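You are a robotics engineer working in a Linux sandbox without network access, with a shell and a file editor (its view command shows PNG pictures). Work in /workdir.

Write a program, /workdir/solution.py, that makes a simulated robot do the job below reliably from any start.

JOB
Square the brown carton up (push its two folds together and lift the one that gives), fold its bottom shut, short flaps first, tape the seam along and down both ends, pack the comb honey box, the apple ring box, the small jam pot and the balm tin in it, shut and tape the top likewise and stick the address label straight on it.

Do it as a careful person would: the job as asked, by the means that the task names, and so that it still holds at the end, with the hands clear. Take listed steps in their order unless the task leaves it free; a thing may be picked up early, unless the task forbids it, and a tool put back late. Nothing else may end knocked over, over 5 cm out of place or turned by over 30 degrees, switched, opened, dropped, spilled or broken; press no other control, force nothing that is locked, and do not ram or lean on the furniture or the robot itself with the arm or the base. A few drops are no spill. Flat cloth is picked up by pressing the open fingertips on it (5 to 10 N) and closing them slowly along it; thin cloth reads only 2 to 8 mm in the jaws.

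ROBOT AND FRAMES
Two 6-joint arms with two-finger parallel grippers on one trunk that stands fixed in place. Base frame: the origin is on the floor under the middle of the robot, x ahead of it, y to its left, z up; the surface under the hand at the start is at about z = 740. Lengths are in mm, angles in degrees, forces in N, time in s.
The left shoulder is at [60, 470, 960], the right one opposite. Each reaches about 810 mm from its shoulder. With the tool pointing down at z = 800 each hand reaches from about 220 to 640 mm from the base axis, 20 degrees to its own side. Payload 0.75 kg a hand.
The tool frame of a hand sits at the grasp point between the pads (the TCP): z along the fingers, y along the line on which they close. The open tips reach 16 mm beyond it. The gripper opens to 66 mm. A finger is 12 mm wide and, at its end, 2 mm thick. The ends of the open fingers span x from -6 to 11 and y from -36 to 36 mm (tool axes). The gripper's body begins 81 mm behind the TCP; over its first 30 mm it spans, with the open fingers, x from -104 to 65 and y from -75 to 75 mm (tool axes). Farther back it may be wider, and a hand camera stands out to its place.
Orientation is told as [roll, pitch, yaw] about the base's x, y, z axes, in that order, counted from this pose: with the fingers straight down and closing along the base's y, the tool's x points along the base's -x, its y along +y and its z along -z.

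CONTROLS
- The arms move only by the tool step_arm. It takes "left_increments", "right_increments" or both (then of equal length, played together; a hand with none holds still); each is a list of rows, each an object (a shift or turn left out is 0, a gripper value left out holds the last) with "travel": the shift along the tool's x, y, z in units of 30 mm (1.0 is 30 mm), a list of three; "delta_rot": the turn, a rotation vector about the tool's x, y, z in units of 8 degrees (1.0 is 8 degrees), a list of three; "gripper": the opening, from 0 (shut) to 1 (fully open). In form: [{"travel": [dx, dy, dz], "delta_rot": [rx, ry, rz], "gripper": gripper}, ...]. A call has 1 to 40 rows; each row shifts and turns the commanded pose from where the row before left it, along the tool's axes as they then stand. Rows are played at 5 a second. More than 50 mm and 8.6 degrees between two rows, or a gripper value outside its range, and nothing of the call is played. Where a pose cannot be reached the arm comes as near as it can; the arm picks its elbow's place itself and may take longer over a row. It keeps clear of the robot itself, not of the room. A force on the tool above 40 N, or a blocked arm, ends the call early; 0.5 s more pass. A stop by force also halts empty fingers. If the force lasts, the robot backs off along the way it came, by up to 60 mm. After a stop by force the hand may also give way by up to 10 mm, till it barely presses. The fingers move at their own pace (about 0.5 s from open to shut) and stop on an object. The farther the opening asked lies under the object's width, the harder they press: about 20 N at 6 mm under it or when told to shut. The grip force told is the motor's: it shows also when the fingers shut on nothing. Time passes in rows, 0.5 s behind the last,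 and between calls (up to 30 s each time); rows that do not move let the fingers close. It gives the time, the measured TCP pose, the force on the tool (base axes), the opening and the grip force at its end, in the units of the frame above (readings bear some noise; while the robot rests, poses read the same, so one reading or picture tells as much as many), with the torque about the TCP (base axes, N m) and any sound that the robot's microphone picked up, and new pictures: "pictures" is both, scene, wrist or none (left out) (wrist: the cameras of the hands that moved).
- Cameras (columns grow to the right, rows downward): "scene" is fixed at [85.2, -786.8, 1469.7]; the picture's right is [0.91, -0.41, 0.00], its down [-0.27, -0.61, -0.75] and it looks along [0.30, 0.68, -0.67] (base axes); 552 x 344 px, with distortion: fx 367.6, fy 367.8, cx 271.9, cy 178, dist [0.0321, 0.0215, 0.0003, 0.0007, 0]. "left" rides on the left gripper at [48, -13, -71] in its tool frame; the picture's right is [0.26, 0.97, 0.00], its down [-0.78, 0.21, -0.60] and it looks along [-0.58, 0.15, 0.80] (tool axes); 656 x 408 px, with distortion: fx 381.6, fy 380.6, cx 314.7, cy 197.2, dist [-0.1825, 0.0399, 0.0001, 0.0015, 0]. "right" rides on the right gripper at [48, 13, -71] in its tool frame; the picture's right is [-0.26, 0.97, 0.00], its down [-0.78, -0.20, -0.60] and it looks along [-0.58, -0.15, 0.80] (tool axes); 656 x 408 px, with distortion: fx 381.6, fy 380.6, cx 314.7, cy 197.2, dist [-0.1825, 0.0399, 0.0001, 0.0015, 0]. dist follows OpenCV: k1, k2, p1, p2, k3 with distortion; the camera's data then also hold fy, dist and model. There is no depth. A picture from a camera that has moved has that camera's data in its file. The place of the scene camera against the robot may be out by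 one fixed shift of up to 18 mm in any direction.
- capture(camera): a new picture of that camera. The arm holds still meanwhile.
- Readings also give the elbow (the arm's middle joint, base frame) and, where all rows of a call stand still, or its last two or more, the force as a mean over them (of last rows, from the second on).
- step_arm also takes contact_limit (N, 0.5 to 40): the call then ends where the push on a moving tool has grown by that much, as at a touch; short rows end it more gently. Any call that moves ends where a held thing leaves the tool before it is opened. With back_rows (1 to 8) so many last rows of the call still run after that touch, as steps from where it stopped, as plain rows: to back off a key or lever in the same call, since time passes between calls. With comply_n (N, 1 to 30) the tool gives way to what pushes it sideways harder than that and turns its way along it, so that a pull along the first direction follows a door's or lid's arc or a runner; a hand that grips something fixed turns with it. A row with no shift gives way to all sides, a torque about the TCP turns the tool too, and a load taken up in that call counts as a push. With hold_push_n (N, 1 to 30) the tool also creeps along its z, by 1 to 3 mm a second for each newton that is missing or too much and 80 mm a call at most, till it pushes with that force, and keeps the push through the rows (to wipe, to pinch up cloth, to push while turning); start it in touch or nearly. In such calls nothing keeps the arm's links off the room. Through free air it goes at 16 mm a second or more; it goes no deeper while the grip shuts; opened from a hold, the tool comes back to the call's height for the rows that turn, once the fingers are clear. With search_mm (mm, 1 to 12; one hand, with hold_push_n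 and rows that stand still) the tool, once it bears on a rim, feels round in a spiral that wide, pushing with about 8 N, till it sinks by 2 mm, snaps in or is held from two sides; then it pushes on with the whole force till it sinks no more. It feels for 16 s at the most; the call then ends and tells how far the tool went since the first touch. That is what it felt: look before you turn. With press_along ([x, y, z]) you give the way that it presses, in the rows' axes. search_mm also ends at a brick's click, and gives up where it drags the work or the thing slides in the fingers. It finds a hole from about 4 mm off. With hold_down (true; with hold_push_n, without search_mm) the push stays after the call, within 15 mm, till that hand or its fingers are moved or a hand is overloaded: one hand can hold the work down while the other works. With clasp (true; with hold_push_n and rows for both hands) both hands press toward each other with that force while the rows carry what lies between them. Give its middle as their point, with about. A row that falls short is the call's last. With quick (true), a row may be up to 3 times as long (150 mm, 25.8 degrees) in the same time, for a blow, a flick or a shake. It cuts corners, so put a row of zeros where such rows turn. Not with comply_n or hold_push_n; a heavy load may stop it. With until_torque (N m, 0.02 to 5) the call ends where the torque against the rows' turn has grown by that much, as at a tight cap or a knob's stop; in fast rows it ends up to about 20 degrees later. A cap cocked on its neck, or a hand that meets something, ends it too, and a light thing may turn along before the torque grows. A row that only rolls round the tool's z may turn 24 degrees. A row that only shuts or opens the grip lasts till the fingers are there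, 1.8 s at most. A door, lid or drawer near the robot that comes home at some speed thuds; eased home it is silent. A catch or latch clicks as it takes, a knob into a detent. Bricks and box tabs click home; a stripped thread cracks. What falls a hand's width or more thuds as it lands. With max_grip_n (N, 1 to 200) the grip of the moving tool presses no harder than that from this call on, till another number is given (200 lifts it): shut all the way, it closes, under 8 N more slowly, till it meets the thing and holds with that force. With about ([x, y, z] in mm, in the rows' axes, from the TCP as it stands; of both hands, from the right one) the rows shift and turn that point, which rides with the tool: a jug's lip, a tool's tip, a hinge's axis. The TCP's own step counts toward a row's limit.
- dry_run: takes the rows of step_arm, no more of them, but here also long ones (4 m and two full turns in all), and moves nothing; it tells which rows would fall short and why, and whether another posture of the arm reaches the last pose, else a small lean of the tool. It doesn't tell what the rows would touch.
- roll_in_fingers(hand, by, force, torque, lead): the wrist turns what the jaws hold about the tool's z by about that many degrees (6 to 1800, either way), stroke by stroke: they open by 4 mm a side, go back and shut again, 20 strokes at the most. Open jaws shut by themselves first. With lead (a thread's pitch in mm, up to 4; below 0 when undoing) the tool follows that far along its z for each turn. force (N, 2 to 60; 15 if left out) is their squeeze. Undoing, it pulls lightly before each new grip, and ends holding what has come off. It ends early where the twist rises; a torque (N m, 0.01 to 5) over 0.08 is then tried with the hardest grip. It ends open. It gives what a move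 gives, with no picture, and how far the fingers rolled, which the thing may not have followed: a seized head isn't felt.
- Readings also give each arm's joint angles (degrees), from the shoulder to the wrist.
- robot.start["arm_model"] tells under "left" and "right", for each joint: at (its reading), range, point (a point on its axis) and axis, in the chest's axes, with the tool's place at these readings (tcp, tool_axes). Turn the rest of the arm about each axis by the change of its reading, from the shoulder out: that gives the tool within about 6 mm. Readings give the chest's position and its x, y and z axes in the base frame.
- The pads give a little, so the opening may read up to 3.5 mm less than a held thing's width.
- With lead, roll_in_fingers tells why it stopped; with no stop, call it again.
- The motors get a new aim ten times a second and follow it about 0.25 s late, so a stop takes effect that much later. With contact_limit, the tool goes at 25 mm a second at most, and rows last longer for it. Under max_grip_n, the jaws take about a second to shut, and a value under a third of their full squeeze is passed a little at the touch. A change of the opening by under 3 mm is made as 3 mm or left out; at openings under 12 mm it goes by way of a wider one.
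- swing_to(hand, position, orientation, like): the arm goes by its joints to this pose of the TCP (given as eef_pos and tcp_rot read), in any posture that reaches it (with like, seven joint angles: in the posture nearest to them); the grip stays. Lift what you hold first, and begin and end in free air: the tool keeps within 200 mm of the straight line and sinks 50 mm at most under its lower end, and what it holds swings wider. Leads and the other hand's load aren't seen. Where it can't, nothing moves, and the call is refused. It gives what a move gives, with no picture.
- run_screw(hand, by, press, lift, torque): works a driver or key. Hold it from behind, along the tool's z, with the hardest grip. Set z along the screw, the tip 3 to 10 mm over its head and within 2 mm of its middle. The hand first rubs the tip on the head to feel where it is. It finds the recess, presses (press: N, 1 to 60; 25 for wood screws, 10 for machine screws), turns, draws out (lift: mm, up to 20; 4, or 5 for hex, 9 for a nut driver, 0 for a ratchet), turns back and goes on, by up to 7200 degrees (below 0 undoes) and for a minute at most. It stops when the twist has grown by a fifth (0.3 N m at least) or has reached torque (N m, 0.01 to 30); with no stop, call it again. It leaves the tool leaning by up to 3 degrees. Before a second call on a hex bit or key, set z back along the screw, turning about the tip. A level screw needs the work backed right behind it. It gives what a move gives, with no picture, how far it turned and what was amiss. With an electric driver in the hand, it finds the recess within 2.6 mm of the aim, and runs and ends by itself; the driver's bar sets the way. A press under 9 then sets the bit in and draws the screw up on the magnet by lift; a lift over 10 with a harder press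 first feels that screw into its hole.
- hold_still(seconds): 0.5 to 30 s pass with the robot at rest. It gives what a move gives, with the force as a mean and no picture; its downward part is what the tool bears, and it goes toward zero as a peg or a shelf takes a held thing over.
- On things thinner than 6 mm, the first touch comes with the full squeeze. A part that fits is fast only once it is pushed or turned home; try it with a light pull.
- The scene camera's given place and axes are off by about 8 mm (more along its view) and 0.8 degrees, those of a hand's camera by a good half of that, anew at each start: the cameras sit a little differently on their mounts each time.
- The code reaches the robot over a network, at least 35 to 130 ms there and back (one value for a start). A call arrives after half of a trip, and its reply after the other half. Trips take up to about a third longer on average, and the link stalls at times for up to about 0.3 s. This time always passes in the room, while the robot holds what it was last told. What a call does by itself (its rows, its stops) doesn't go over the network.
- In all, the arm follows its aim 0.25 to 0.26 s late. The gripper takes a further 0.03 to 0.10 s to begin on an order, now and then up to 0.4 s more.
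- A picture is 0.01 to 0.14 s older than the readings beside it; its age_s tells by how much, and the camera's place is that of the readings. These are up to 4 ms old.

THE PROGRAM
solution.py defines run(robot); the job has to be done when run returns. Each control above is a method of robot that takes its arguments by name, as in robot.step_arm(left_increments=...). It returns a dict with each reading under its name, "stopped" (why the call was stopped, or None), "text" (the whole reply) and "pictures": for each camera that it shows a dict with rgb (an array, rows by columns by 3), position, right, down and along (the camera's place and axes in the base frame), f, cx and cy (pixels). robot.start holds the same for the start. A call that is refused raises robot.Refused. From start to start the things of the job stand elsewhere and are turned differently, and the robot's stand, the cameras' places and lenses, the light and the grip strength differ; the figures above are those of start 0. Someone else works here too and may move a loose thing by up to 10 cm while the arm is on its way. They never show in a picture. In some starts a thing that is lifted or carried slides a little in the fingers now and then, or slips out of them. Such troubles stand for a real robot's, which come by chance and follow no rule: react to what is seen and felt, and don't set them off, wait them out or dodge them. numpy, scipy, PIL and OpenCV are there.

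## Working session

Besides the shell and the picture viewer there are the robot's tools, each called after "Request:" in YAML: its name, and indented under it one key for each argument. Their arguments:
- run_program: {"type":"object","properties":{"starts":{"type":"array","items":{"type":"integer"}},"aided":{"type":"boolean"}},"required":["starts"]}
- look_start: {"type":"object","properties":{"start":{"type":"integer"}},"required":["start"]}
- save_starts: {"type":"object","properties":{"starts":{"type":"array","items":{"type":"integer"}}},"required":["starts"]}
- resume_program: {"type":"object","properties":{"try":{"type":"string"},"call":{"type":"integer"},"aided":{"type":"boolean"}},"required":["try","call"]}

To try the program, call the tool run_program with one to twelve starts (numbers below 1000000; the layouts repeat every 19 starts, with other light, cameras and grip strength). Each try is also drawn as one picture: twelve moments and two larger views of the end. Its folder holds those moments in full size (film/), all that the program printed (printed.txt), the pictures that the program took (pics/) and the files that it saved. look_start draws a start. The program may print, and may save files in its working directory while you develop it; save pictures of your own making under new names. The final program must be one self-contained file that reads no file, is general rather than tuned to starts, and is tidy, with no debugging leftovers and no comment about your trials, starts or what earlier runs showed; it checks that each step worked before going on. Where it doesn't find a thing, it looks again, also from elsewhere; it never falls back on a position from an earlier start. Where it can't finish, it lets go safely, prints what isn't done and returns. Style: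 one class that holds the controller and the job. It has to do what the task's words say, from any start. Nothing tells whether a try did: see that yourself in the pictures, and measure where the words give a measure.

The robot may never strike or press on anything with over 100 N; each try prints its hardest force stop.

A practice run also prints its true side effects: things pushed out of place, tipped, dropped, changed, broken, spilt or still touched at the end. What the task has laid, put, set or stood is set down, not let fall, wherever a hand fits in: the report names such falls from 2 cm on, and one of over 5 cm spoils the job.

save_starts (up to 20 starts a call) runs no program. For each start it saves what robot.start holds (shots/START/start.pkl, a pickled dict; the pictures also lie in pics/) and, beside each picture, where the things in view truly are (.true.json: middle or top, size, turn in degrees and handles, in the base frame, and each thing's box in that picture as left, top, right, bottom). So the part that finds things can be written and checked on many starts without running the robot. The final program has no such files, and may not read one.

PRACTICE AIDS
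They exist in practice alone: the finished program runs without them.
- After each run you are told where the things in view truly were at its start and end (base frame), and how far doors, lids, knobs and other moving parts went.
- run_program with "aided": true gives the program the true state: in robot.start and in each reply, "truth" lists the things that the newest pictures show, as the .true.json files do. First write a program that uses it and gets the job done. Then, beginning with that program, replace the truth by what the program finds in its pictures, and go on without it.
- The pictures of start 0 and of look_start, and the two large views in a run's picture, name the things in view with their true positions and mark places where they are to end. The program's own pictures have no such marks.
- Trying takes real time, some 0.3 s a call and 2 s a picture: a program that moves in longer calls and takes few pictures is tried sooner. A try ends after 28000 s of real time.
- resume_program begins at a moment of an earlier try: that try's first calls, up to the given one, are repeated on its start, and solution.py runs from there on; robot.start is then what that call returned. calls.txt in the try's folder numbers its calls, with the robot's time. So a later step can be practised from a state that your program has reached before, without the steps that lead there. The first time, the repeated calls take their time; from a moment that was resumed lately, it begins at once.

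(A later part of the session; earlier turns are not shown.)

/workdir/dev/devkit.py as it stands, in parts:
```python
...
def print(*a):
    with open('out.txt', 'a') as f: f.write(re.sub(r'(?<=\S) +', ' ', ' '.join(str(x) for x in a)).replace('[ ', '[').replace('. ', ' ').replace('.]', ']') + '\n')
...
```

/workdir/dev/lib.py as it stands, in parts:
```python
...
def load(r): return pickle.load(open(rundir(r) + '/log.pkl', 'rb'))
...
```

Request:
run_program:
  starts: [59,60,68,69,71,72,73,74,42,52]
  aided: true

```text
start 59: the program ran to its end; ended at 774 s after 283 calls; force stops 0; side effects: parcel rings was dropped, not set down; apple ring box was let fall 21 cm into its place; picture: runs/070_start59/film.png
truly, at the start (base frame, mm): brown carton middle [347.0, -190.0, 742.0], turned -105.0 degrees; comb honey box middle [372.0, 44.0, 755.0], turned -25.0 degrees; brown carton inside top [304.0, -179.0, 828.0], turned -105.0 degrees; apple ring box middle [443.0, 258.0, 758.0], turned 139.0 degrees; small jam pot middle [284.0, 171.0, 759.0], turned -126.0 degrees; balm tin middle [526.0, -35.0, 753.0], turned -96.0 degrees; address label middle [503.0, 100.0, 815.0], turned -90.0 degrees; brown carton front top flap middle [438.0, -214.0, 742.0], turned to 0.0 degrees (shut 90.0, open 0.0); brown carton left top flap middle [443.0, -179.0, 749.0], turned to 0.0 degrees (shut 90.0, open 0.0); brown carton left wall middle [356.0, -157.0, 749.0], turned to 2.0 degrees (shut 90.0, open 0.0); brown carton back top flap middle [395.0, -379.0, 752.0], turned to 0.0 degrees (shut 90.0, open 0.0); brown carton back wall middle [304.0, -355.0, 752.0], turned to 178.0 degrees (shut 90.0, open 0.0); brown carton front bottom flap middle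 [256.0, -167.0, 742.0], turned to 0.0 degrees (shut 90.0, open 0.0); brown carton left bottom flap middle [269.0, -134.0, 749.0], turned to 0.0 degrees (shut 90.0, open 0.0); brown carton back bottom flap middle [214.0, -331.0, 752.0], turned to 0.0 degrees (shut 90.0, open 0.0); label feeder middle [529.0, 100.0, 777.0], turned -90.0 degrees
truly, at the end (base frame, mm): brown carton middle [448.0, -175.0, 792.0], turned -69.0 degrees; comb honey box middle [395.0, -140.0, 762.0], turned -69.0 degrees; brown carton inside top [367.0, -207.0, 748.0], turned -69.0 degrees; apple ring box middle [230.0, -101.0, 758.0], turned 46.0 degrees; small jam pot middle [284.0, 171.0, 759.0], turned -126.0 degrees; balm tin middle [526.0, -35.0, 753.0], turned -96.0 degrees; address label middle [503.0, 100.0, 815.0], turned -90.0 degrees; brown carton front top flap middle [448.0, -176.0, 886.0], turned to 0.3 degrees (shut 90.0, open 0.0); brown carton right top flap middle [412.0, -322.0, 882.0], turned to 0.0 degrees (shut 90.0, open 0.0); brown carton back top flap middle [288.0, -242.0, 886.0], turned to 1.2 degrees (shut 90.0, open 0.0); brown carton left top flap middle [324.0, -95.0, 882.0], turned to -0.0 degrees (shut 90.0, open 0.0); brown carton right wall middle [412.0, -322.0, 792.0], turned to 88.6 degrees (shut 90.0, open 0.0); brown carton back wall middle [288.0, -242.0, 792.0], turned to 91.4 degrees (shut 90.0, open 0.0); brown carton right bottom flap middle [396.0, -282.0, 746.0], turned to 89.8 degrees (shut 90.0, open 0.0); brown carton front bottom flap middle [408.0, -191.0, 742.0], turned to 90.1 degrees (shut 90.0, open 0.0); brown carton left wall middle [324.0, -95.0, 792.0], turned to 88.6 degrees (shut 90.0, open 0.0)
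truly, parts that move: brown carton front top flap turns from 90 (shut) to 0 (open) degrees: 0 at the start, -3.5 to 4.1 on the way, 0.3 at the end; brown carton left top flap turns from 90 (shut) to 0 (open) degrees: 0 at the start, 0 to 0 on the way, -0 at the end; brown carton left wall turns from 90 (shut) to 0 (open) degrees: 2 at the start, 2 to 135 on the way, 88.6 at the end; brown carton back top flap turns from 90 (shut) to 0 (open) degrees: 0 at the start, 0 to 2.3 on the way, 1.2 at the end; brown carton back wall turns from 90 (shut) to 0 (open) degrees: 178 at the start, 45 to 178 on the way, 91.4 at the end; brown carton front bottom flap turns from 90 (shut) to 0 (open) degrees: 0 at the start, -1.2 to 90.3 on the way, 90.1 at the end; brown carton left bottom flap turns from 90 (shut) to 0 (open) degrees: 0 at the start, -0.1 to 94.4 on the way, 89.8 at the end; brown carton back bottom flap turns from 90 (shut) to 0 (open) degrees: 0 at the start, -2.4 to 90.3 on the way, 90.1 at the end

start 60: the program ran to its end; ended at 1276 s after 453 calls; force stops 0; side effects: none; picture: runs/070_start60/film.png
truly, at the start (base frame, mm): brown carton middle [294.0, -265.0, 742.0], turned -94.0 degrees; comb honey box middle [256.0, -34.0, 755.0], turned -109.0 degrees; brown carton inside top [249.0, -262.0, 828.0], turned -94.0 degrees; apple ring box middle [384.0, 16.0, 758.0], turned -5.0 degrees; small jam pot middle [450.0, 107.0, 759.0], turned -10.0 degrees; balm tin middle [256.0, 122.0, 753.0], turned -121.0 degrees; address label middle [530.0, 12.0, 815.0], turned -90.0 degrees; brown carton left wall middle [296.0, -230.0, 749.0], turned to 2.0 degrees (shut 90.0, open 0.0); label feeder middle [556.0, 12.0, 777.0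], turned -90.0 degrees; brown carton left bottom flap middle [207.0, -223.0, 749.0], turned to 0.0 degrees (shut 90.0, open 0.0); brown carton back top flap middle [375.0, -441.0, 752.0], turned to 0.0 degrees (shut 90.0, open 0.0); brown carton left top flap middle [386.0, -236.0, 749.0], turned to 0.0 degrees (shut 90.0, open 0.0); brown carton front top flap middle [388.0, -272.0, 742.0], turned to 0.0 degrees (shut 90.0, open 0.0); brown carton right top flap middle [369.0, -476.0, 745.0], turned to -0.0 degrees (shut 90.0, open 0.0); brown carton back wall middle [282.0, -434.0, 752.0], turned to 178.0 degrees (shut 90.0, open 0.0); brown carton right wall middle [279.0, -470.0, 745.0], turned to 2.0 degrees (shut 90.0, open 0.0)
truly, at the end (base frame, mm): brown carton middle [451.0, -167.0, 792.0], turned -68.0 degrees; address label middle [412.0, -180.0, 845.0], turned -160.0 degrees; brown carton right top flap middle [399.0, -272.0, 839.0], turned to 89.9 degrees (shut 90.0, open 0.0); brown carton back top flap middle [329.0, -215.0, 843.0], turned to 90.2 degrees (shut 90.0, open 0.0); brown carton front top flap middle [411.0, -183.0, 843.0], turned to 90.2 degrees (shut 90.0, open 0.0); brown carton right wall middle [415.0, -312.0, 792.0], turned to 89.9 degrees (shut 90.0, open 0.0); brown carton back wall middle [289.0, -231.0, 792.0], turned to 90.1 degrees (shut 90.0, open 0.0); brown carton left top flap middle [341.0, -126.0, 839.0], turned to 89.9 degrees (shut 90.0, open 0.0); brown carton left wall middle [325.0, -85.0, 792.0], turned to 89.9 degrees (shut 90.0, open 0.0); leaflet middle [686.0, -302.0, 873.0], turned -96.0 degrees; label feeder middle [556.0, 12.0, 777.0], turned -90.0 degrees
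truly, parts that move: brown carton left wall turns from 90 (shut) to 0 (open) degrees: 2 at the start, 2 to 135 on the way, 89.9 at the end; brown carton left bottom flap turns from 90 (shut) to 0 (open) degrees: 0 at the start, 0 to 96.3 on the way, 89.7 at the end; brown carton back top flap turns from 90 (shut) to 0 (open) degrees: 0 at the start, 0 to 90.3 on the way, 90.2 at the end; brown carton left top flap turns from 90 (shut) to 0 (open) degrees: 0 at the start, -0.2 to 91.4 on the way, 89.9 at the end; brown carton front top flap turns from 90 (shut) to 0 (open) degrees: 0 at the start, -3.6 to 90.3 on the way, 90.2 at the end; brown carton right top flap turns from 90 (shut) to 0 (open) degrees: -0 at the start, -0 to 95.3 on the way, 89.9 at the end; brown carton back wall turns from 90 (shut) to 0 (open) degrees: 178 at the start, 45 to 178 on the way, 90.1 at the end; brown carton right wall turns from 90 (shut) to 0 (open) degrees: 2 at the start, 2 to 119.5 on the way, 89.9 at the end

start 68: the program ran to its end; ended at 1294 s after 453 calls; force stops 0; side effects: none; picture: runs/070_start68/film.png
truly, at the start (base frame, mm): brown carton middle [331.0, -119.0, 742.0], turned -93.0 degrees; comb honey box middle [267.0, 84.0, 755.0], turned -123.0 degrees; brown carton inside top [287.0, -116.0, 828.0], turned -93.0 degrees; apple ring box middle [427.0, 95.0, 758.0], turned -17.0 degrees; small jam pot middle [333.0, 320.0, 759.0], turned 168.0 degrees; balm tin middle [305.0, 187.0, 753.0], turned 92.0 degrees; address label middle [467.0, 247.0, 815.0], turned -83.0 degrees; brown carton left wall middle [333.0, -84.0, 749.0], turned to 2.0 degrees (shut 90.0, open 0.0); brown carton left top flap middle [423.0, -89.0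, 749.0], turned to 0.0 degrees (shut 90.0, open 0.0); brown carton left bottom flap middle [243.0, -79.0, 749.0], turned to 0.0 degrees (shut 90.0, open 0.0); brown carton front top flap middle [425.0, -124.0, 742.0], turned to 0.0 degrees (shut 90.0, open 0.0); brown carton front bottom flap middle [238.0, -114.0, 742.0], turned to 0.0 degrees (shut 90.0, open 0.0); brown carton back wall middle [322.0, -289.0, 752.0], turned to 178.0 degrees (shut 90.0, open 0.0); brown carton back top flap middle [416.0, -294.0, 752.0], turned to 0.0 degrees (shut 90.0, open 0.0); label feeder middle [493.0, 250.0, 777.0], turned -83.0 degrees; brown carton back bottom flap middle [228.0, -283.0, 752.0], turned to 0.0 degrees (shut 90.0, open 0.0)
truly, at the end (base frame, mm): brown carton middle [456.0, -160.0, 792.0], turned -67.0 degrees; address label middle [417.0, -175.0, 845.0], turned -157.0 degrees; brown carton right top flap middle [407.0, -268.0, 839.0], turned to 89.9 degrees (shut 90.0, open 0.0); brown carton back top flap middle [338.0, -214.0, 843.0], turned to 90.1 degrees (shut 90.0, open 0.0); brown carton front top flap middle [417.0, -177.0, 843.0], turned to 90.2 degrees (shut 90.0, open 0.0); brown carton right wall middle [425.0, -308.0, 792.0], turned to 88.7 degrees (shut 90.0, open 0.0); label feeder middle [493.0, 250.0, 777.0], turned -83.0 degrees; brown carton back wall middle [298.0, -231.0, 792.0], turned to 91.3 degrees (shut 90.0, open 0.0); brown carton left top flap middle [347.0, -123.0, 839.0], turned to 89.9 degrees (shut 90.0, open 0.0); red tape gun middle [385.0, -514.0, 769.0], turned -6.0 degrees; brown carton left wall middle [329.0, -84.0, 792.0], turned to 88.7 degrees (shut 90.0, open 0.0)
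truly, parts that move: brown carton left wall turns from 90 (shut) to 0 (open) degrees: 2 at the start, 2 to 135 on the way, 88.7 at the end; brown carton left top flap turns from 90 (shut) to 0 (open) degrees: 0 at the start, -0.1 to 90 on the way, 89.9 at the end; brown carton left bottom flap turns from 90 (shut) to 0 (open) degrees: 0 at the start, 0 to 96.2 on the way, 89.7 at the end; brown carton front top flap turns from 90 (shut) to 0 (open) degrees: 0 at the start, -2.5 to 90.3 on the way, 90.2 at the end; brown carton front bottom flap turns from 90 (shut) to 0 (open) degrees: 0 at the start, -1.3 to 90.3 on the way, 90 at the end; brown carton back wall turns from 90 (shut) to 0 (open) degrees: 178 at the start, 45 to 178 on the way, 91.3 at the end; brown carton back top flap turns from 90 (shut) to 0 (open) degrees: 0 at the start, -0.1 to 90.3 on the way, 90.1 at the end; brown carton back bottom flap turns from 90 (shut) to 0 (open) degrees: 0 at the start, -2.2 to 90.3 on the way, 90 at the end

start 69: the program ran to its end; ended at 1324 s after 465 calls; force stops 0; side effects: none; picture: runs/070_start69/film.png
truly, at the start (base frame, mm): brown carton middle [303.0, -156.0, 742.0], turned -94.0 degrees; comb honey box middle [311.0, 61.0, 755.0], turned -167.0 degrees; brown carton inside top [259.0, -153.0, 828.0], turned -94.0 degrees; apple ring box middle [408.0, 187.0, 758.0], turned 83.0 degrees; small jam pot middle [246.0, 231.0, 759.0], turned -7.0 degrees; balm tin middle [557.0, 188.0, 753.0], turned 94.0 degrees; address label middle [563.0, 55.0, 815.0], turned -92.0 degrees; brown carton left wall middle [306.0, -121.0, 749.0], turned to 2.0 degrees (shut 90.0, open 0.0); brown carton left bottom flap middle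 [216.0, -115.0, 749.0], turned to 0.0 degrees (shut 90.0, open 0.0); brown carton front bottom flap middle [210.0, -150.0, 742.0], turned to 0.0 degrees (shut 90.0, open 0.0); brown carton left top flap middle [396.0, -128.0, 749.0], turned to 0.0 degrees (shut 90.0, open 0.0); brown carton front top flap middle [397.0, -163.0, 742.0], turned to 0.0 degrees (shut 90.0, open 0.0); brown carton back wall middle [291.0, -326.0, 752.0], turned to 178.0 degrees (shut 90.0, open 0.0); brown carton back bottom flap middle [198.0, -319.0, 752.0], turned to 0.0 degrees (shut 90.0, open 0.0); brown carton back top flap middle [385.0, -333.0, 752.0], turned to 0.0 degrees (shut 90.0, open 0.0); label feeder middle [589.0, 54.0, 777.0], turned -92.0 degrees
truly, at the end (base frame, mm): brown carton middle [448.0, -160.0, 792.0], turned -68.0 degrees; address label middle [407.0, -177.0, 845.0], turned -160.0 degrees; brown carton right top flap middle [396.0, -267.0, 839.0], turned to 89.9 degrees (shut 90.0, open 0.0); brown carton back top flap middle [328.0, -211.0, 843.0], turned to 90.2 degrees (shut 90.0, open 0.0); brown carton front top flap middle [408.0, -176.0, 843.0], turned to 90.2 degrees (shut 90.0, open 0.0); brown carton right wall middle [413.0, -307.0, 792.0], turned to 89.1 degrees (shut 90.0, open 0.0); brown carton back wall middle [288.0, -227.0, 792.0], turned to 90.9 degrees (shut 90.0, open 0.0); brown carton left top flap middle [339.0, -120.0, 839.0], turned to 89.9 degrees (shut 90.0, open 0.0); red tape gun middle [371.0, -531.0, 769.0], turned 10.0 degrees; brown carton left wall middle [323.0, -80.0, 792.0], turned to 89.1 degrees (shut 90.0, open 0.0); leaflet middle [688.0, -284.0, 873.0], turned -105.0 degrees; label feeder middle [589.0, 54.0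, 777.0], turned -92.0 degrees
truly, parts that move: brown carton left wall turns from 90 (shut) to 0 (open) degrees: 2 at the start, 2 to 135 on the way, 89.1 at the end; brown carton left bottom flap turns from 90 (shut) to 0 (open) degrees: 0 at the start, 0 to 96.9 on the way, 89.7 at the end; brown carton front bottom flap turns from 90 (shut) to 0 (open) degrees: 0 at the start, 0 to 90.3 on the way, 90.1 at the end; brown carton left top flap turns from 90 (shut) to 0 (open) degrees: 0 at the start, 0 to 93.4 on the way, 89.9 at the end; brown carton front top flap turns from 90 (shut) to 0 (open) degrees: 0 at the start, -3.1 to 90.3 on the way, 90.2 at the end; brown carton back wall turns from 90 (shut) to 0 (open) degrees: 178 at the start, 45 to 178 on the way, 90.9 at the end; brown carton back bottom flap turns from 90 (shut) to 0 (open) degrees: 0 at the start, -2.6 to 90.3 on the way, 90 at the end; brown carton back top flap turns from 90 (shut) to 0 (open) degrees: 0 at the start, -0.5 to 90.3 on the way, 90.2 at the end

start 71: the program ran to its end; ended at 1242 s after 444 calls; force stops 0; side effects: none; picture: runs/070_start71/film.png
truly, at the start (base frame, mm): brown carton middle [321.0, -221.0, 742.0], turned -62.0 degrees; comb honey box middle [276.0, 1.0, 755.0], turned -122.0 degrees; brown carton inside top [281.0, -242.0, 828.0], turned -62.0 degrees; apple ring box middle [246.0, 182.0, 758.0], turned 151.0 degrees; small jam pot middle [367.0, 118.0, 759.0], turned -156.0 degrees; balm tin middle [451.0, 234.0, 753.0], turned 2.0 degrees; address label middle [490.0, 75.0, 815.0], turned -86.0 degrees; brown carton back wall middle [399.0, -372.0, 752.0], turned to 178.0 degrees (shut 90.0, open 0.0); brown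 carton back top flap middle [482.0, -328.0, 752.0], turned to 0.0 degrees (shut 90.0, open 0.0); brown carton back bottom flap middle [316.0, -415.0, 752.0], turned to 0.0 degrees (shut 90.0, open 0.0); label feeder middle [516.0, 76.0, 777.0], turned -86.0 degrees; brown carton front top flap middle [404.0, -178.0, 742.0], turned to 0.0 degrees (shut 90.0, open 0.0); brown carton left wall middle [304.0, -190.0, 749.0], turned to 2.0 degrees (shut 90.0, open 0.0); brown carton left top flap middle [384.0, -148.0, 749.0], turned to 0.0 degrees (shut 90.0, open 0.0); brown carton front bottom flap middle [237.0, -265.0, 742.0], turned to 0.0 degrees (shut 90.0, open 0.0); brown carton left bottom flap middle [225.0, -232.0, 749.0], turned to 0.0 degrees (shut 90.0, open 0.0)
truly, at the end (base frame, mm): brown carton middle [454.0, -167.0, 792.0], turned -70.0 degrees; address label middle [413.0, -181.0, 845.0], turned -160.0 degrees; brown carton right top flap middle [400.0, -274.0, 839.0], turned to 89.9 degrees (shut 90.0, open 0.0); brown carton back top flap middle [334.0, -218.0, 843.0], turned to 90.2 degrees (shut 90.0, open 0.0); brown carton front top flap middle [414.0, -181.0, 843.0], turned to 90.2 degrees (shut 90.0, open 0.0); brown carton right wall middle [416.0, -314.0, 792.0], turned to 87.7 degrees (shut 90.0, open 0.0); brown carton back wall middle [294.0, -232.0, 792.0], turned to 92.3 degrees (shut 90.0, open 0.0); brown carton left top flap middle [348.0, -125.0, 839.0], turned to 89.9 degrees (shut 90.0, open 0.0); label feeder middle [516.0, 76.0, 777.0], turned -86.0 degrees; brown carton left wall middle [332.0, -85.0, 792.0], turned to 87.7 degrees (shut 90.0, open 0.0); red tape gun middle [361.0, -591.0, 769.0], turned 13.0 degrees
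truly, parts that move: brown carton back wall turns from 90 (shut) to 0 (open) degrees: 178 at the start, 48.1 to 178 on the way, 92.3 at the end; brown carton back top flap turns from 90 (shut) to 0 (open) degrees: 0 at the start, 0 to 90.3 on the way, 90.2 at the end; brown carton back bottom flap turns from 90 (shut) to 0 (open) degrees: 0 at the start, -2.2 to 90.3 on the way, 90 at the end; brown carton front top flap turns from 90 (shut) to 0 (open) degrees: 0 at the start, -3.3 to 90.3 on the way, 90.2 at the end; brown carton left wall turns from 90 (shut) to 0 (open) degrees: 2 at the start, 2 to 131.9 on the way, 87.7 at the end; brown carton left top flap turns from 90 (shut) to 0 (open) degrees: 0 at the start, -1.4 to 94 on the way, 89.9 at the end; brown carton front bottom flap turns from 90 (shut) to 0 (open) degrees: 0 at the start, 0 to 90.3 on the way, 90 at the end; brown carton left bottom flap turns from 90 (shut) to 0 (open) degrees: 0 at the start, -0.4 to 93.9 on the way, 89.7 at the end

start 72: the program ran to its end; ended at 1270 s after 466 calls; force stops 0; side effects: none; picture: runs/070_start72/film.png
truly, at the start (base frame, mm): brown carton middle [408.0, -195.0, 742.0], turned -90.0 degrees; comb honey box middle [303.0, 20.0, 755.0], turned -87.0 degrees; brown carton inside top [363.0, -195.0, 828.0], turned -90.0 degrees; apple ring box middle [431.0, -2.0, 758.0], turned 57.0 degrees; small jam pot middle [301.0, 192.0, 759.0], turned -91.0 degrees; balm tin middle [433.0, 98.0, 753.0], turned 64.0 degrees; address label middle [553.0, 50.0, 815.0], turned -90.0 degrees; brown carton back wall middle [408.0, -365.0, 752.0], turned to 178.0 degrees (shut 90.0, open 0.0); brown carton right wall middle [408.0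, -400.0, 745.0], turned to 2.0 degrees (shut 90.0, open 0.0); brown carton back top flap middle [502.0, -365.0, 752.0], turned to 0.0 degrees (shut 90.0, open 0.0); brown carton back bottom flap middle [314.0, -365.0, 752.0], turned to 0.0 degrees (shut 90.0, open 0.0); brown carton right top flap middle [498.0, -400.0, 745.0], turned to -0.0 degrees (shut 90.0, open 0.0); brown carton left wall middle [408.0, -160.0, 749.0], turned to 2.0 degrees (shut 90.0, open 0.0); brown carton front top flap middle [502.0, -195.0, 742.0], turned to 0.0 degrees (shut 90.0, open 0.0); brown carton front bottom flap middle [314.0, -195.0, 742.0], turned to 0.0 degrees (shut 90.0, open 0.0); brown carton left top flap middle [498.0, -160.0, 749.0], turned to 0.0 degrees (shut 90.0, open 0.0)
truly, at the end (base frame, mm): brown carton middle [455.0, -166.0, 792.0], turned -64.0 degrees; address label middle [418.0, -181.0, 845.0], turned -156.0 degrees; brown carton right top flap middle [411.0, -275.0, 839.0], turned to 89.9 degrees (shut 90.0, open 0.0); brown carton back top flap middle [337.0, -223.0, 843.0], turned to 90.2 degrees (shut 90.0, open 0.0); brown carton front top flap middle [416.0, -185.0, 843.0], turned to 90.2 degrees (shut 90.0, open 0.0); brown carton right wall middle [430.0, -314.0, 792.0], turned to 90.0 degrees (shut 90.0, open 0.0); brown carton back wall middle [298.0, -242.0, 792.0], turned to 90.0 degrees (shut 90.0, open 0.0); brown carton left top flap middle [342.0, -133.0, 839.0], turned to 89.9 degrees (shut 90.0, open 0.0); brown carton left wall middle [323.0, -94.0, 792.0], turned to 90.0 degrees (shut 90.0, open 0.0); label feeder middle [579.0, 50.0, 777.0], turned -90.0 degrees
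truly, parts that move: brown carton back wall turns from 90 (shut) to 0 (open) degrees: 178 at the start, 45 to 178 on the way, 90 at the end; brown carton right wall turns from 90 (shut) to 0 (open) degrees: 2 at the start, 2 to 135 on the way, 90 at the end; brown carton back top flap turns from 90 (shut) to 0 (open) degrees: 0 at the start, -0.6 to 90.3 on the way, 90.2 at the end; brown carton back bottom flap turns from 90 (shut) to 0 (open) degrees: 0 at the start, -2.2 to 90.3 on the way, 90 at the end; brown carton right top flap turns from 90 (shut) to 0 (open) degrees: -0 at the start, -0 to 93 on the way, 89.9 at the end; brown carton left wall turns from 90 (shut) to 0 (open) degrees: 2 at the start, 2 to 135 on the way, 90 at the end; brown carton front top flap turns from 90 (shut) to 0 (open) degrees: 0 at the start, -3.8 to 90.3 on the way, 90.2 at the end; brown carton front bottom flap turns from 90 (shut) to 0 (open) degrees: 0 at the start, -0.9 to 90.3 on the way, 90 at the end

start 73: the program ran to its end; ended at 1280 s after 451 calls; force stops 0; side effects: none; picture: runs/070_start73/film.png
truly, at the start (base frame, mm): brown carton middle [313.0, -171.0, 742.0], turned -65.0 degrees; comb honey box middle [233.0, 55.0, 755.0], turned -85.0 degrees; brown carton inside top [272.0, -190.0, 828.0], turned -65.0 degrees; apple ring box middle [361.0, 55.0, 758.0], turned -58.0 degrees; small jam pot middle [253.0, 255.0, 759.0], turned -74.0 degrees; balm tin middle [235.0, 157.0, 753.0], turned 151.0 degrees; address label middle [525.0, 159.0, 815.0], turned -89.0 degrees; brown carton left wall middle [298.0, -139.0, 749.0], turned to 2.0 degrees (shut 90.0, open 0.0); brown carton left bottom flap middle [216.0, -177.0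, 749.0], turned to 0.0 degrees (shut 90.0, open 0.0); brown carton left top flap middle [379.0, -101.0, 749.0], turned to 0.0 degrees (shut 90.0, open 0.0); brown carton front bottom flap middle [228.0, -211.0, 742.0], turned to 0.0 degrees (shut 90.0, open 0.0); brown carton front top flap middle [398.0, -131.0, 742.0], turned to 0.0 degrees (shut 90.0, open 0.0); brown carton back wall middle [385.0, -324.0, 752.0], turned to 178.0 degrees (shut 90.0, open 0.0); brown carton back bottom flap middle [300.0, -364.0, 752.0], turned to 0.0 degrees (shut 90.0, open 0.0); brown carton back top flap middle [470.0, -284.0, 752.0], turned to 0.0 degrees (shut 90.0, open 0.0); label feeder middle [551.0, 160.0, 777.0], turned -89.0 degrees
truly, at the end (base frame, mm): brown carton middle [466.0, -167.0, 792.0], turned -63.0 degrees; address label middle [425.0, -183.0, 845.0], turned -154.0 degrees; brown carton right top flap middle [426.0, -277.0, 839.0], turned to 89.9 degrees (shut 90.0, open 0.0); brown carton back top flap middle [350.0, -227.0, 843.0], turned to 90.1 degrees (shut 90.0, open 0.0); brown carton front top flap middle [428.0, -187.0, 843.0], turned to 90.1 degrees (shut 90.0, open 0.0); brown carton right wall middle [445.0, -316.0, 792.0], turned to 90.0 degrees (shut 90.0, open 0.0); brown carton back wall middle [312.0, -247.0, 792.0], turned to 90.0 degrees (shut 90.0, open 0.0); brown carton left top flap middle [353.0, -137.0, 839.0], turned to 89.9 degrees (shut 90.0, open 0.0); label feeder middle [551.0, 160.0, 777.0], turned -89.0 degrees; leaflet middle [658.0, -254.0, 873.0], turned -92.0 degrees; brown carton left wall middle [333.0, -99.0, 792.0], turned to 90.0 degrees (shut 90.0, open 0.0)
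truly, parts that move: brown carton left wall turns from 90 (shut) to 0 (open) degrees: 2 at the start, 2 to 135 on the way, 90 at the end; brown carton left bottom flap turns from 90 (shut) to 0 (open) degrees: 0 at the start, 0 to 94.3 on the way, 89.7 at the end; brown carton left top flap turns from 90 (shut) to 0 (open) degrees: 0 at the start, 0 to 92.5 on the way, 89.9 at the end; brown carton front bottom flap turns from 90 (shut) to 0 (open) degrees: 0 at the start, -1.5 to 90.3 on the way, 90 at the end; brown carton front top flap turns from 90 (shut) to 0 (open) degrees: 0 at the start, -2.5 to 90.3 on the way, 90.1 at the end; brown carton back wall turns from 90 (shut) to 0 (open) degrees: 178 at the start, 45 to 178 on the way, 90 at the end; brown carton back bottom flap turns from 90 (shut) to 0 (open) degrees: 0 at the start, -3.4 to 90.3 on the way, 90 at the end; brown carton back top flap turns from 90 (shut) to 0 (open) degrees: 0 at the start, -1.1 to 90.3 on the way, 90.1 at the end

start 74: the program ran to its end; ended at 1787 s after 642 calls; force stops 1, the hardest at 42 N; side effects: none; picture: runs/070_start74/film.png
truly, at the start (base frame, mm): brown carton middle [316.0, -241.0, 742.0], turned -61.0 degrees; comb honey box middle [268.0, 29.0, 755.0], turned -77.0 degrees; brown carton inside top [277.0, -262.0, 828.0], turned -61.0 degrees; apple ring box middle [372.0, 75.0, 758.0], turned 63.0 degrees; small jam pot middle [285.0, 141.0, 759.0], turned -8.0 degrees; balm tin middle [500.0, 156.0, 753.0], turned -61.0 degrees; address label middle [514.0, 23.0, 815.0], turned -109.0 degrees; brown carton back top flap middle [480.0, -345.0, 752.0], turned to 0.0 degrees (shut 90.0, open 0.0); brown carton back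 wall middle [398.0, -390.0, 752.0], turned to 178.0 degrees (shut 90.0, open 0.0); brown carton front top flap middle [399.0, -196.0, 742.0], turned to 0.0 degrees (shut 90.0, open 0.0); brown carton left top flap middle [379.0, -167.0, 749.0], turned to 0.0 degrees (shut 90.0, open 0.0); brown carton left wall middle [300.0, -210.0, 749.0], turned to 2.0 degrees (shut 90.0, open 0.0); brown carton back bottom flap middle [315.0, -435.0, 752.0], turned to 0.0 degrees (shut 90.0, open 0.0); label feeder middle [539.0, 15.0, 777.0], turned -109.0 degrees; leaflet middle [704.0, -297.0, 873.0], turned -92.0 degrees; brown carton front bottom flap middle [234.0, -286.0, 742.0], turned to 0.0 degrees (shut 90.0, open 0.0)
truly, at the end (base frame, mm): brown carton middle [463.0, -200.0, 792.0], turned -68.0 degrees; address label middle [419.0, -215.0, 845.0], turned -159.0 degrees; brown carton right top flap middle [411.0, -307.0, 839.0], turned to 89.9 degrees (shut 90.0, open 0.0); brown carton back top flap middle [343.0, -251.0, 843.0], turned to 90.1 degrees (shut 90.0, open 0.0); brown carton front top flap middle [423.0, -216.0, 843.0], turned to 90.1 degrees (shut 90.0, open 0.0); brown carton right wall middle [428.0, -347.0, 792.0], turned to 88.8 degrees (shut 90.0, open 0.0); brown carton left top flap middle [354.0, -160.0, 839.0], turned to 89.9 degrees (shut 90.0, open 0.0); brown carton back wall middle [303.0, -267.0, 792.0], turned to 91.2 degrees (shut 90.0, open 0.0); brown carton left wall middle [338.0, -120.0, 792.0], turned to 88.8 degrees (shut 90.0, open 0.0); label feeder middle [539.0, 14.0, 777.0], turned -109.0 degrees; leaflet middle [704.0, -297.0, 873.0], turned -92.0 degrees
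truly, parts that move: brown carton back top flap turns from 90 (shut) to 0 (open) degrees: 0 at the start, 0 to 90.3 on the way, 90.1 at the end; brown carton back wall turns from 90 (shut) to 0 (open) degrees: 178 at the start, 45 to 178 on the way, 91.2 at the end; brown carton front top flap turns from 90 (shut) to 0 (open) degrees: 0 at the start, -4.3 to 90.3 on the way, 90.1 at the end; brown carton left top flap turns from 90 (shut) to 0 (open) degrees: 0 at the start, 0 to 96 on the way, 89.9 at the end; brown carton left wall turns from 90 (shut) to 0 (open) degrees: 2 at the start, 2 to 135 on the way, 88.8 at the end; brown carton back bottom flap turns from 90 (shut) to 0 (open) degrees: 0 at the start, -2.3 to 90.3 on the way, 90 at the end; brown carton front bottom flap turns from 90 (shut) to 0 (open) degrees: 0 at the start, -1.5 to 90.3 on the way, 90 at the end; brown carton left bottom flap turns from 90 (shut) to 0 (open) degrees: 0 at the start, 0 to 94.4 on the way, 89.7 at the end

start 42: the program ran to its end; ended at 1254 s after 458 calls; force stops 0; side effects: none; picture: runs/070_start42/film.png
truly, at the start (base frame, mm): brown carton middle [353.0, -30.0, 742.0], turned -80.0 degrees; comb honey box middle [284.0, 190.0, 755.0], turned -106.0 degrees; brown carton inside top [309.0, -38.0, 828.0], turned -80.0 degrees; apple ring box middle [388.0, 170.0, 758.0], turned -43.0 degrees; small jam pot middle [535.0, 312.0, 759.0], turned 150.0 degrees; balm tin middle [410.0, 352.0, 753.0], turned -178.0 degrees; address label middle [568.0, 189.0, 815.0], turned -88.0 degrees; brown carton left wall middle [347.0, 4.0, 749.0], turned to 2.0 degrees (shut 90.0, open 0.0); brown carton left bottom flap middle [259.0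, -12.0, 749.0], turned to 0.0 degrees (shut 90.0, open 0.0); brown carton left top flap middle [436.0, 20.0, 749.0], turned to 0.0 degrees (shut 90.0, open 0.0); brown carton front bottom flap middle [261.0, -47.0, 742.0], turned to 0.0 degrees (shut 90.0, open 0.0); brown carton front top flap middle [446.0, -14.0, 742.0], turned to 0.0 degrees (shut 90.0, open 0.0); brown carton back wall middle [383.0, -198.0, 752.0], turned to 178.0 degrees (shut 90.0, open 0.0); brown carton back bottom flap middle [291.0, -214.0, 752.0], turned to 0.0 degrees (shut 90.0, open 0.0); brown carton back top flap middle [476.0, -181.0, 752.0], turned to 0.0 degrees (shut 90.0, open 0.0); brown carton right wall middle [390.0, -232.0, 745.0], turned to 2.0 degrees (shut 90.0, open 0.0)
truly, at the end (base frame, mm): brown carton middle [460.0, -183.0, 792.0], turned -70.0 degrees; address label middle [421.0, -198.0, 845.0], turned -161.0 degrees; brown carton right top flap middle [404.0, -288.0, 839.0], turned to 89.9 degrees (shut 90.0, open 0.0); brown carton back top flap middle [338.0, -230.0, 843.0], turned to 90.2 degrees (shut 90.0, open 0.0); brown carton front top flap middle [419.0, -198.0, 843.0], turned to 90.2 degrees (shut 90.0, open 0.0); brown carton right wall middle [420.0, -329.0, 792.0], turned to 89.0 degrees (shut 90.0, open 0.0); brown carton left top flap middle [353.0, -140.0, 839.0], turned to 89.9 degrees (shut 90.0, open 0.0); brown carton back wall middle [297.0, -244.0, 792.0], turned to 91.0 degrees (shut 90.0, open 0.0); red tape gun middle [430.0, -436.0, 769.0], turned 14.0 degrees; label feeder middle [593.0, 190.0, 777.0], turned -88.0 degrees; brown carton left wall middle [338.0, -99.0, 792.0], turned to 89.0 degrees (shut 90.0, open 0.0)
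truly, parts that move: brown carton left wall turns from 90 (shut) to 0 (open) degrees: 2 at the start, 2 to 135 on the way, 89 at the end; brown carton left bottom flap turns from 90 (shut) to 0 (open) degrees: 0 at the start, 0 to 107.5 on the way, 89.7 at the end; brown carton left top flap turns from 90 (shut) to 0 (open) degrees: 0 at the start, 0 to 97.3 on the way, 89.9 at the end; brown carton front bottom flap turns from 90 (shut) to 0 (open) degrees: 0 at the start, 0 to 90.3 on the way, 90 at the end; brown carton front top flap turns from 90 (shut) to 0 (open) degrees: 0 at the start, -2.8 to 90.3 on the way, 90.2 at the end; brown carton back wall turns from 90 (shut) to 0 (open) degrees: 178 at the start, 45 to 178 on the way, 91 at the end; brown carton back bottom flap turns from 90 (shut) to 0 (open) degrees: 0 at the start, -2.8 to 90.3 on the way, 90 at the end; brown carton back top flap turns from 90 (shut) to 0 (open) degrees: 0 at the start, 0 to 90.3 on the way, 90.2 at the end

start 52: the program ran to its end; ended at 1567 s after 539 calls; force stops 0; side effects: none; picture: runs/070_start52/film.png
truly, at the start (base frame, mm): comb honey box middle [276.0, 1.0, 755.0], turned -122.0 degrees; brown carton inside top [281.0, -242.0, 828.0], turned -62.0 degrees; apple ring box middle [246.0, 182.0, 758.0], turned 151.0 degrees; small jam pot middle [367.0, 118.0, 759.0], turned -156.0 degrees; balm tin middle [451.0, 234.0, 753.0], turned 2.0 degrees; address label middle [490.0, 75.0, 815.0], turned -86.0 degrees; brown carton back top flap middle [482.0, -328.0, 752.0], turned to 0.0 degrees (shut 90.0, open 0.0); brown carton back wall middle [399.0, -372.0, 752.0], turned to 178.0 degrees (shut 90.0, open 0.0); brown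 carton right wall middle [416.0, -403.0, 745.0], turned to 2.0 degrees (shut 90.0, open 0.0); label feeder middle [516.0, 76.0, 777.0], turned -86.0 degrees; brown carton back bottom flap middle [316.0, -415.0, 752.0], turned to 0.0 degrees (shut 90.0, open 0.0); brown carton front top flap middle [404.0, -178.0, 742.0], turned to 0.0 degrees (shut 90.0, open 0.0); leaflet middle [727.0, -230.0, 873.0], turned -94.0 degrees; red tape gun middle [354.0, -590.0, 769.0], turned 14.0 degrees; brown carton left top flap middle [384.0, -149.0, 749.0], turned to 0.0 degrees (shut 90.0, open 0.0); brown carton left wall middle [304.0, -190.0, 749.0], turned to 2.0 degrees (shut 90.0, open 0.0)
truly, at the end (base frame, mm): brown carton middle [459.0, -164.0, 792.0], turned -71.0 degrees; address label middle [419.0, -178.0, 845.0], turned -162.0 degrees; brown carton right top flap middle [402.0, -271.0, 839.0], turned to 89.9 degrees (shut 90.0, open 0.0); brown carton back top flap middle [337.0, -213.0, 843.0], turned to 90.2 degrees (shut 90.0, open 0.0); brown carton front top flap middle [418.0, -178.0, 843.0], turned to 90.2 degrees (shut 90.0, open 0.0); brown carton right wall middle [417.0, -311.0, 792.0], turned to 87.7 degrees (shut 90.0, open 0.0); brown carton back wall middle [297.0, -227.0, 792.0], turned to 92.3 degrees (shut 90.0, open 0.0); brown carton left top flap middle [354.0, -121.0, 839.0], turned to 89.9 degrees (shut 90.0, open 0.0); label feeder middle [516.0, 76.0, 777.0], turned -86.0 degrees; brown carton left wall middle [338.0, -81.0, 792.0], turned to 87.7 degrees (shut 90.0, open 0.0); red tape gun middle [363.0, -588.0, 769.0], turned 14.0 degrees
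truly, parts that move: brown carton back top flap turns from 90 (shut) to 0 (open) degrees: 0 at the start, 0 to 90.3 on the way, 90.2 at the end; brown carton back wall turns from 90 (shut) to 0 (open) degrees: 178 at the start, 48.1 to 178 on the way, 92.3 at the end; brown carton right wall turns from 90 (shut) to 0 (open) degrees: 2 at the start, 2 to 127.6 on the way, 87.7 at the end; brown carton back bottom flap turns from 90 (shut) to 0 (open) degrees: 0 at the start, -2.2 to 90.3 on the way, 90 at the end; brown carton front top flap turns from 90 (shut) to 0 (open) degrees: 0 at the start, -2.4 to 90.3 on the way, 90.2 at the end; brown carton left top flap turns from 90 (shut) to 0 (open) degrees: 0 at the start, 0 to 90.7 on the way, 89.9 at the end; brown carton left wall turns from 90 (shut) to 0 (open) degrees: 2 at the start, 2 to 131.9 on the way, 87.7 at the end; brown carton front bottom flap turns from 90 (shut) to 0 (open) degrees: 0 at the start, -1.5 to 90.3 on the way, 90 at the end
```

```bash
cd /workdir/dev && for d in ../runs/070_*; do echo "-- $d $(grep -E '^== ' $d/out.txt | tail -1) | $(grep -E 'Error' $d/out.txt | tail -1)"; done
```

```text
-- ../runs/070_start42 == label_carton #454 1244s cpu66 | 
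-- ../runs/070_start52 == label_carton #535 1556s cpu107 | 
-- ../runs/070_start59 == pack_good2 #283 774s cpu63 | RuntimeError: there is no room to move the apple ring box
-- ../runs/070_start60 == label_carton #449 1266s cpu80 | 
-- ../runs/070_start68 == label_carton #449 1284s cpu92 | 
-- ../runs/070_start69 == label_carton #461 1313s cpu118 | 
-- ../runs/070_start71 == label_carton #440 1232s cpu91 | 
-- ../runs/070_start72 == label_carton #462 1261s cpu94 | 
-- ../runs/070_start73 == label_carton #447 1269s cpu80 | 
-- ../runs/070_start74 == label_carton #638 1777s cpu121 | 
```

```bash
cd /workdir/dev && sed -n '/== turn_carton_over/,$p' ../runs/070_start59/out.txt | grep -v "^  File\|^    " | cut -c1-190; python3 - <<'E'
from lib import *
D = pickle.load(open('/workdir/runs/070_start59/log.pkl', 'rb'))
for x in D['log']:
    r = x['rep']
    if 262 <= x['n'] <= 280 and 'left_eef_pos' in r: t = x['T']['apple ring box']; print(x['n'], x['call'][:5], list(x.get('tracks', [])), np.round(r['left_eef_pos']), r['left_grip_width'], r['left_grasp_force'], np.round(r['right_eef_pos']), r['right_grip_width'], r['right_grasp_force'], r.get('heard') or '', (r.get('stopped') or '')[8:40], t['_n'], np.round(t['centre']), t['yaw'], t['tilt'])
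E
sed -n 1,78p ../src/k_pack.py; sed -n 110,178p ../src/k_pack.py
```

```text
== turn_carton_over #211 610s cpu57
  #211 carry comb honey box 10 ('left', (295, 30, 40), (180, 0, -3))
  #235 find comb honey box 0.55 [292 31 39] err [0 2 -0]
  #249 stowed comb honey box True [-54 30 50] tilt 0
== pack_good #249 703s cpu60
  #249 carry apple ring box 10 ('left', (295, 30, 40), (0, 0, -3))
  #257 find apple ring box 0.54 [445 262 140] err [3 0 -0]
  #273 find apple ring box 0.53 [291 30 40] err [0 3 -0]
  #282 find apple ring box 0.51 [240 -97 59] err [4 5 12]
  #282 LOST apple ring box
  #283 stowed apple ring box False [-150 34 -90] tilt 0
== pack_good2 #283 774s cpu63
  #283 drag apple ring box [240 -97 776] [45 78 0] 0 False from [375 -205] -69
  #283 carry apple ring box -3 ('left', (295, 30, 40), (180, 36, -32))
RuntimeError: there is no room to move the apple ring box

262 step_ ['left'] [286.  27. 790.] 51.4 7.0 [ 369. -358. 1129.] 65.9 0.1   262 [287.  28. 777.] 39.0 0
263 step_ ['left'] [286.  26. 772.] 51.4 7.9 [ 369. -358. 1129.] 65.9 0.1   263 [287.  27. 758.] 39.0 0
264 step_ ['left'] [286.  27. 769.] 65.9 0.1 [ 369. -358. 1129.] 65.9 0.2   264 [287.  27. 758.] 39.0 0
265 step_ ['left'] [286.  26. 849.] 65.9 0.1 [ 369. -358. 1129.] 65.9 0.0   265 [287.  27. 758.] 39.0 0
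266 step_ ['left'] [ 327.  198. 1098.] 65.9 0.1 [ 369. -358. 1130.] 65.9 0.1   266 [287.  27. 758.] 39.0 0
267 step_ ['right'] [ 326.  199. 1098.] 65.9 0.0 [282.  13. 854.] 65.9 0.0   267 [287.  27. 758.] 39.0 0
268 step_ ['right'] [ 326.  199. 1098.] 65.9 0.1 [282.  13. 854.] 65.9 0.1   268 [287.  27. 758.] 39.0 0
269 step_ ['right'] [ 326.  199. 1099.] 65.9 0.1 [283.  13. 809.] 65.9 0.0   269 [287.  27. 758.] 39.0 0
270 step_ ['right'] [ 326.  199. 1099.] 65.9 0.1 [285.  10. 807.] 65.9 0.0   270 [287.  27. 758.] 39.0 0
271 step_ ['right'] [ 326.  199. 1099.] 65.9 0.1 [287.  10. 807.] 65.9 0.0   271 [287.  27. 758.] 39.0 0
272 step_ ['right'] [ 326.  200. 1099.] 65.9 0.2 [287.  10. 807.] 65.9 0.1   272 [287.  27. 758.] 39.0 0
273 step_ ['right'] [ 326.  200. 1099.] 65.9 0.0 [287.  10. 807.] 65.9 0.0   273 [287.  27. 758.] 39.0 0
274 step_ ['right'] [ 326.  200. 1099.] 65.9 0.1 [287.   8. 773.] 65.9 0.1   274 [287.  27. 758.] 39.0 0
275 step_ ['right'] [ 326.  200. 1099.] 65.9 0.0 [287.   9. 772.] 51.2 7.7   275 [289.  25. 758.] 40.0 0
276 step_ ['right'] [ 326.  200. 1100.] 65.9 0.1 [287.   9. 852.] 51.2 7.9   276 [289.  25. 838.] 40.0 0
277 step_ [] [ 326.  200. 1100.] 65.9 0.0 [ 260. -119.  999.] 27.0 0.1 thud in row 11 (right hand): the held 277 [ 230. -101.  758.] 46.0 0
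278 swing [] [ 325.  200. 1100.] 65.9 0.0 [ 260. -119.  999.] 13.4 0.0   278 [ 230. -101.  758.] 46.0 0
279 swing [] [ 325.  200. 1100.] 65.9 0.0 [ 275. -124.  996.] 0.0 22.2   279 [ 230. -101.  758.] 46.0 0
280 step_ ['right'] [ 325.  200. 1100.] 65.9 0.0 [ 424. -241.  989.] 0.0 22.9   280 [ 230. -101.  758.] 46.0 0

    # ---------------------------------------------------------------- packing

    @staticmethod
    def good_grasp(name, place, style, up=0, opening=OPEN):
        """The pose that grips a good across its width. The style is the hand's turn, its tilt about the jaws and its shift along the good."""
        height, (swing, tilt, slide) = GOODS[name][2], style
        axes = turn(Z, place[2] + swing) @ frame(-Z, x=X)
        middle = vec(*place[:2], TABLE + max(9, height - 22) + 17 * cos(tilt) + 5 * abs(sin(tilt)) + up)
        return middle + slide * axes[:, 0], axes @ turn(Y, tilt), opening

    def grasp_room(self, hand, name, place, style):
        """How much room a hand has to take a good from a place or to set it there."""
        own = self.things.pop(name)
        room = self.leeway(**{hand: [self.good_grasp(name, place, style, up) for up in (80, 45, 20, 0)]})
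        self.things[name] = own
        return room

    @staticmethod
    def grasp_styles(name):
        boxy = GOODS[name][0] > GOODS[name][1]
        return [(swing, tilt, slide) for swing in range(0, 360, 180 if boxy else 15) for tilt in (0, 12, -12, 24, -24, 36, -36)
                for slide in ((-3, -18, 12, -32, 26) if boxy else (0,))]

    def stowing_grasp(self, name, place):
        """The right hand's roomiest upright grip on a good, the only kind that fits into the carton: room and style."""
        boxy = GOODS[name][0] > GOODS[name][1]
        return max((min(15, self.grasp_room('right', name, place, style)) - abs(wrap(place[2] + style[0] - 40)) / 200, style)
                   for style in ((swing, 0, -12 * boxy) for swing in range(0, 360, 180 if boxy else 30)))

    def good_gap(self, name, place):
        """How far a good at this place would be from the other things."""
        half = (GOODS[name][0] - GOODS[name][1]) / 2
        balls = [(*vec(*place[:2], TABLE + 15) + side * half * turn(Z, place[2])[:, 0], 34 if half else 28) for side in (-1, 1)]
        return self.gap(np.array(balls), self.obstacles(name))

    def free_places(self, name, xs, ys):
        """Places on the table for a good, each with its distance from the other things."""
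        places = [(x, y, yaw) for x in xs for y in ys for yaw in range(0, 180, 20 if GOODS[name][0] > GOODS[name][1] else 180)]
        return [(gap, place) for gap, place in ((self.good_gap(name, place), place) for place in places) if gap > 6 and self.on_table(place) > 30]

    def rated_grasps(self, name, place):
        """The grips on a good, best first: room, hand and style."""
        return sorted(((min(10, self.grasp_room(hand, name, place, style)) - abs(style[1]) / 30 - abs(style[2] + 3) / 8, hand, style)
                       for hand in HANDS for style in self.grasp_styles(name)), reverse=True)

    def plan_carry(self, name, places):
        """The roomiest way to carry a good to one of the rated places: room, hand, place and style."""
        best = -np.inf, None, None, None
        for pick_room, hand, style in self.rated_grasps(name, self.places[name])[:8]:
            for rating, (x, y, yaw) in sorted(places, reverse=True)[:20]:
                for spin in range(0, 360, 180 if GOODS[name][0] > GOODS[name][1] else 45):
                    if min(pick_room, rating) > best[0]:
                        room = min(pick_room, rating, self.grasp_room(hand, name, (x, y, yaw + spin), style))
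                        best = max(best, (room, hand, (x, y, yaw + spin), style), key=lambda plan: plan[0])
        return best

    def plan_relay(self, name):
        """How to bring a good to where the right hand can grip it upright."""
        return self.plan_carry(name, [(min(gap, self.stowing_grasp(name, place)[0]), place)
                                      for gap, place in self.free_places(name, range(295, 420, 20), range(-45, 70, 15))])

    def plan_aside(self, name):
        """How to put a good out of the way."""
        return self.plan_carry(name, [(gap / 4, place) for gap, place in self.free_places(name, range(310, 500, 30), range(150, 400, 30))])

    def pick(self, hand, name, style):
        """True if the hand has the good."""
        self.travel(hand, *self.good_grasp(name, self.places[name], style, 80))
        if not self.still_there(name, hand):
            return False
        self.move(**{hand: self.good_grasp(name, self.places[name], style, 35)}, rest=1)
        self.settle(hand, tolerance=1)
        if not self.still_there(name, hand):
            return False
        self.move(**{hand: self.good_grasp(name, self.places[name], style)}, speed=50)
        self.grip(hand, 0, max_grip_n=9)
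        if not self.has(hand, name):

    def carry(self, name, plan):
        room, hand, place, style = plan
        if room < -2:
            raise RuntimeError(f'there is no room to move the {name}')
        self.park(HANDS[hand == 'left'])
        if self.pick(hand, name, style):
            self.set_down(hand, name, place, style)

    def drag_good(self, name):
        """Slide a good that no hand can grip to a roomier place, with the finger ends pressed on its top."""
        start = self.places[name]
        least = min(3, self.good_gap(name, start) - 1)
        ends = [start + turn(Z, heading) @ X * far for heading in range(0, 360, 30) for far in (35, 60, 90)]
        ends = [end for end in ends if end[0] > min(start[0], 290) and all(self.good_gap(name, place) > least for place in np.linspace(start, end, 6))]
        end = max(ends, key=lambda end: self.rated_grasps(name, end)[0][0] - np.linalg.norm(end - start) / 40, default=start)
        if ends and self.drag(name, vec(*start[:2], TABLE + GOODS[name][2]), end - start):
            self.note(name, end)

    def relay(self, name):
        """Bring a good within the right hand's reach, after putting aside the goods that are in the way."""
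        plan = self.plan_relay(name)
        if plan[0] < 1:
            self.drag_good(name)
            plan = self.plan_relay(name)
        for other in [other for other in GOODS if other in self.places and other != name]:
            if plan[0] < 3:
                solids = self.things.pop(other)
                better = self.plan_relay(name)
                self.things[other] = solids
                if better[0] > plan[0] + 1:
                    self.carry(other, self.plan_aside(other))
                    plan = self.plan_relay(name)
        self.carry(name, plan)

    def stow(self, name, end, lean):
        """Lower the held good at one end of the carton, leaning so that it comes to lie by a long wall. False if it is lost on the way."""
        _, width, height = GOODS[name]
        axes, side = turn(X, lean) @ frame(-Z, x=end * X), np.sign(lean)
        floor = -96 + width / 2 * sin(abs(lean)) + (max(9, height - 22) + 17) * cos(lean)

        def at(aside, up, opening=None):
            return self.deck(vec(42 * end, 83 * sin(lean) + side * aside, up), axes, opening)

        self.travel('right', *at(8, 150))
        if not self.keeps('right', name):
            return False
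        self.move(right=at(8, 75), rest=1)
        self.settle('right')
        self.move(right=[at(8, 28), at(-5, 14), at(-5, -20), at(3, floor + 12)], speed=50)
        self.move(right=at(5, floor - 1), speed=25, rest=1)
        self.grip('right', min(OPEN, width + 12), max_grip_n=200)
        self.load['right'] = []
        self.move(right=[at(-6, floor + 25), at(-3, 14), at(5, 28), at(5, 130)], speed=60)
        del self.places[name]
        return True

    def pack_good(self, name, end, lean):
        """True once the good is in the carton."""
        if self.stowing_grasp(name, self.places[name])[0] < 3:
            self.relay(name)
        self.park('left')
        room, style = self.stowing_grasp(name, self.places[name])
        return room > -2 and self.pick('right', name, style) and self.stow(name, end, lean)

    def pack_goods(self):
        for name, end, lean in zip(GOODS, (-1, 1, -1, 1), (25, 25, -15, -15)):
            self.insist(self.pack_good, name, end, lean)
        self.locate(*HANDS)
```

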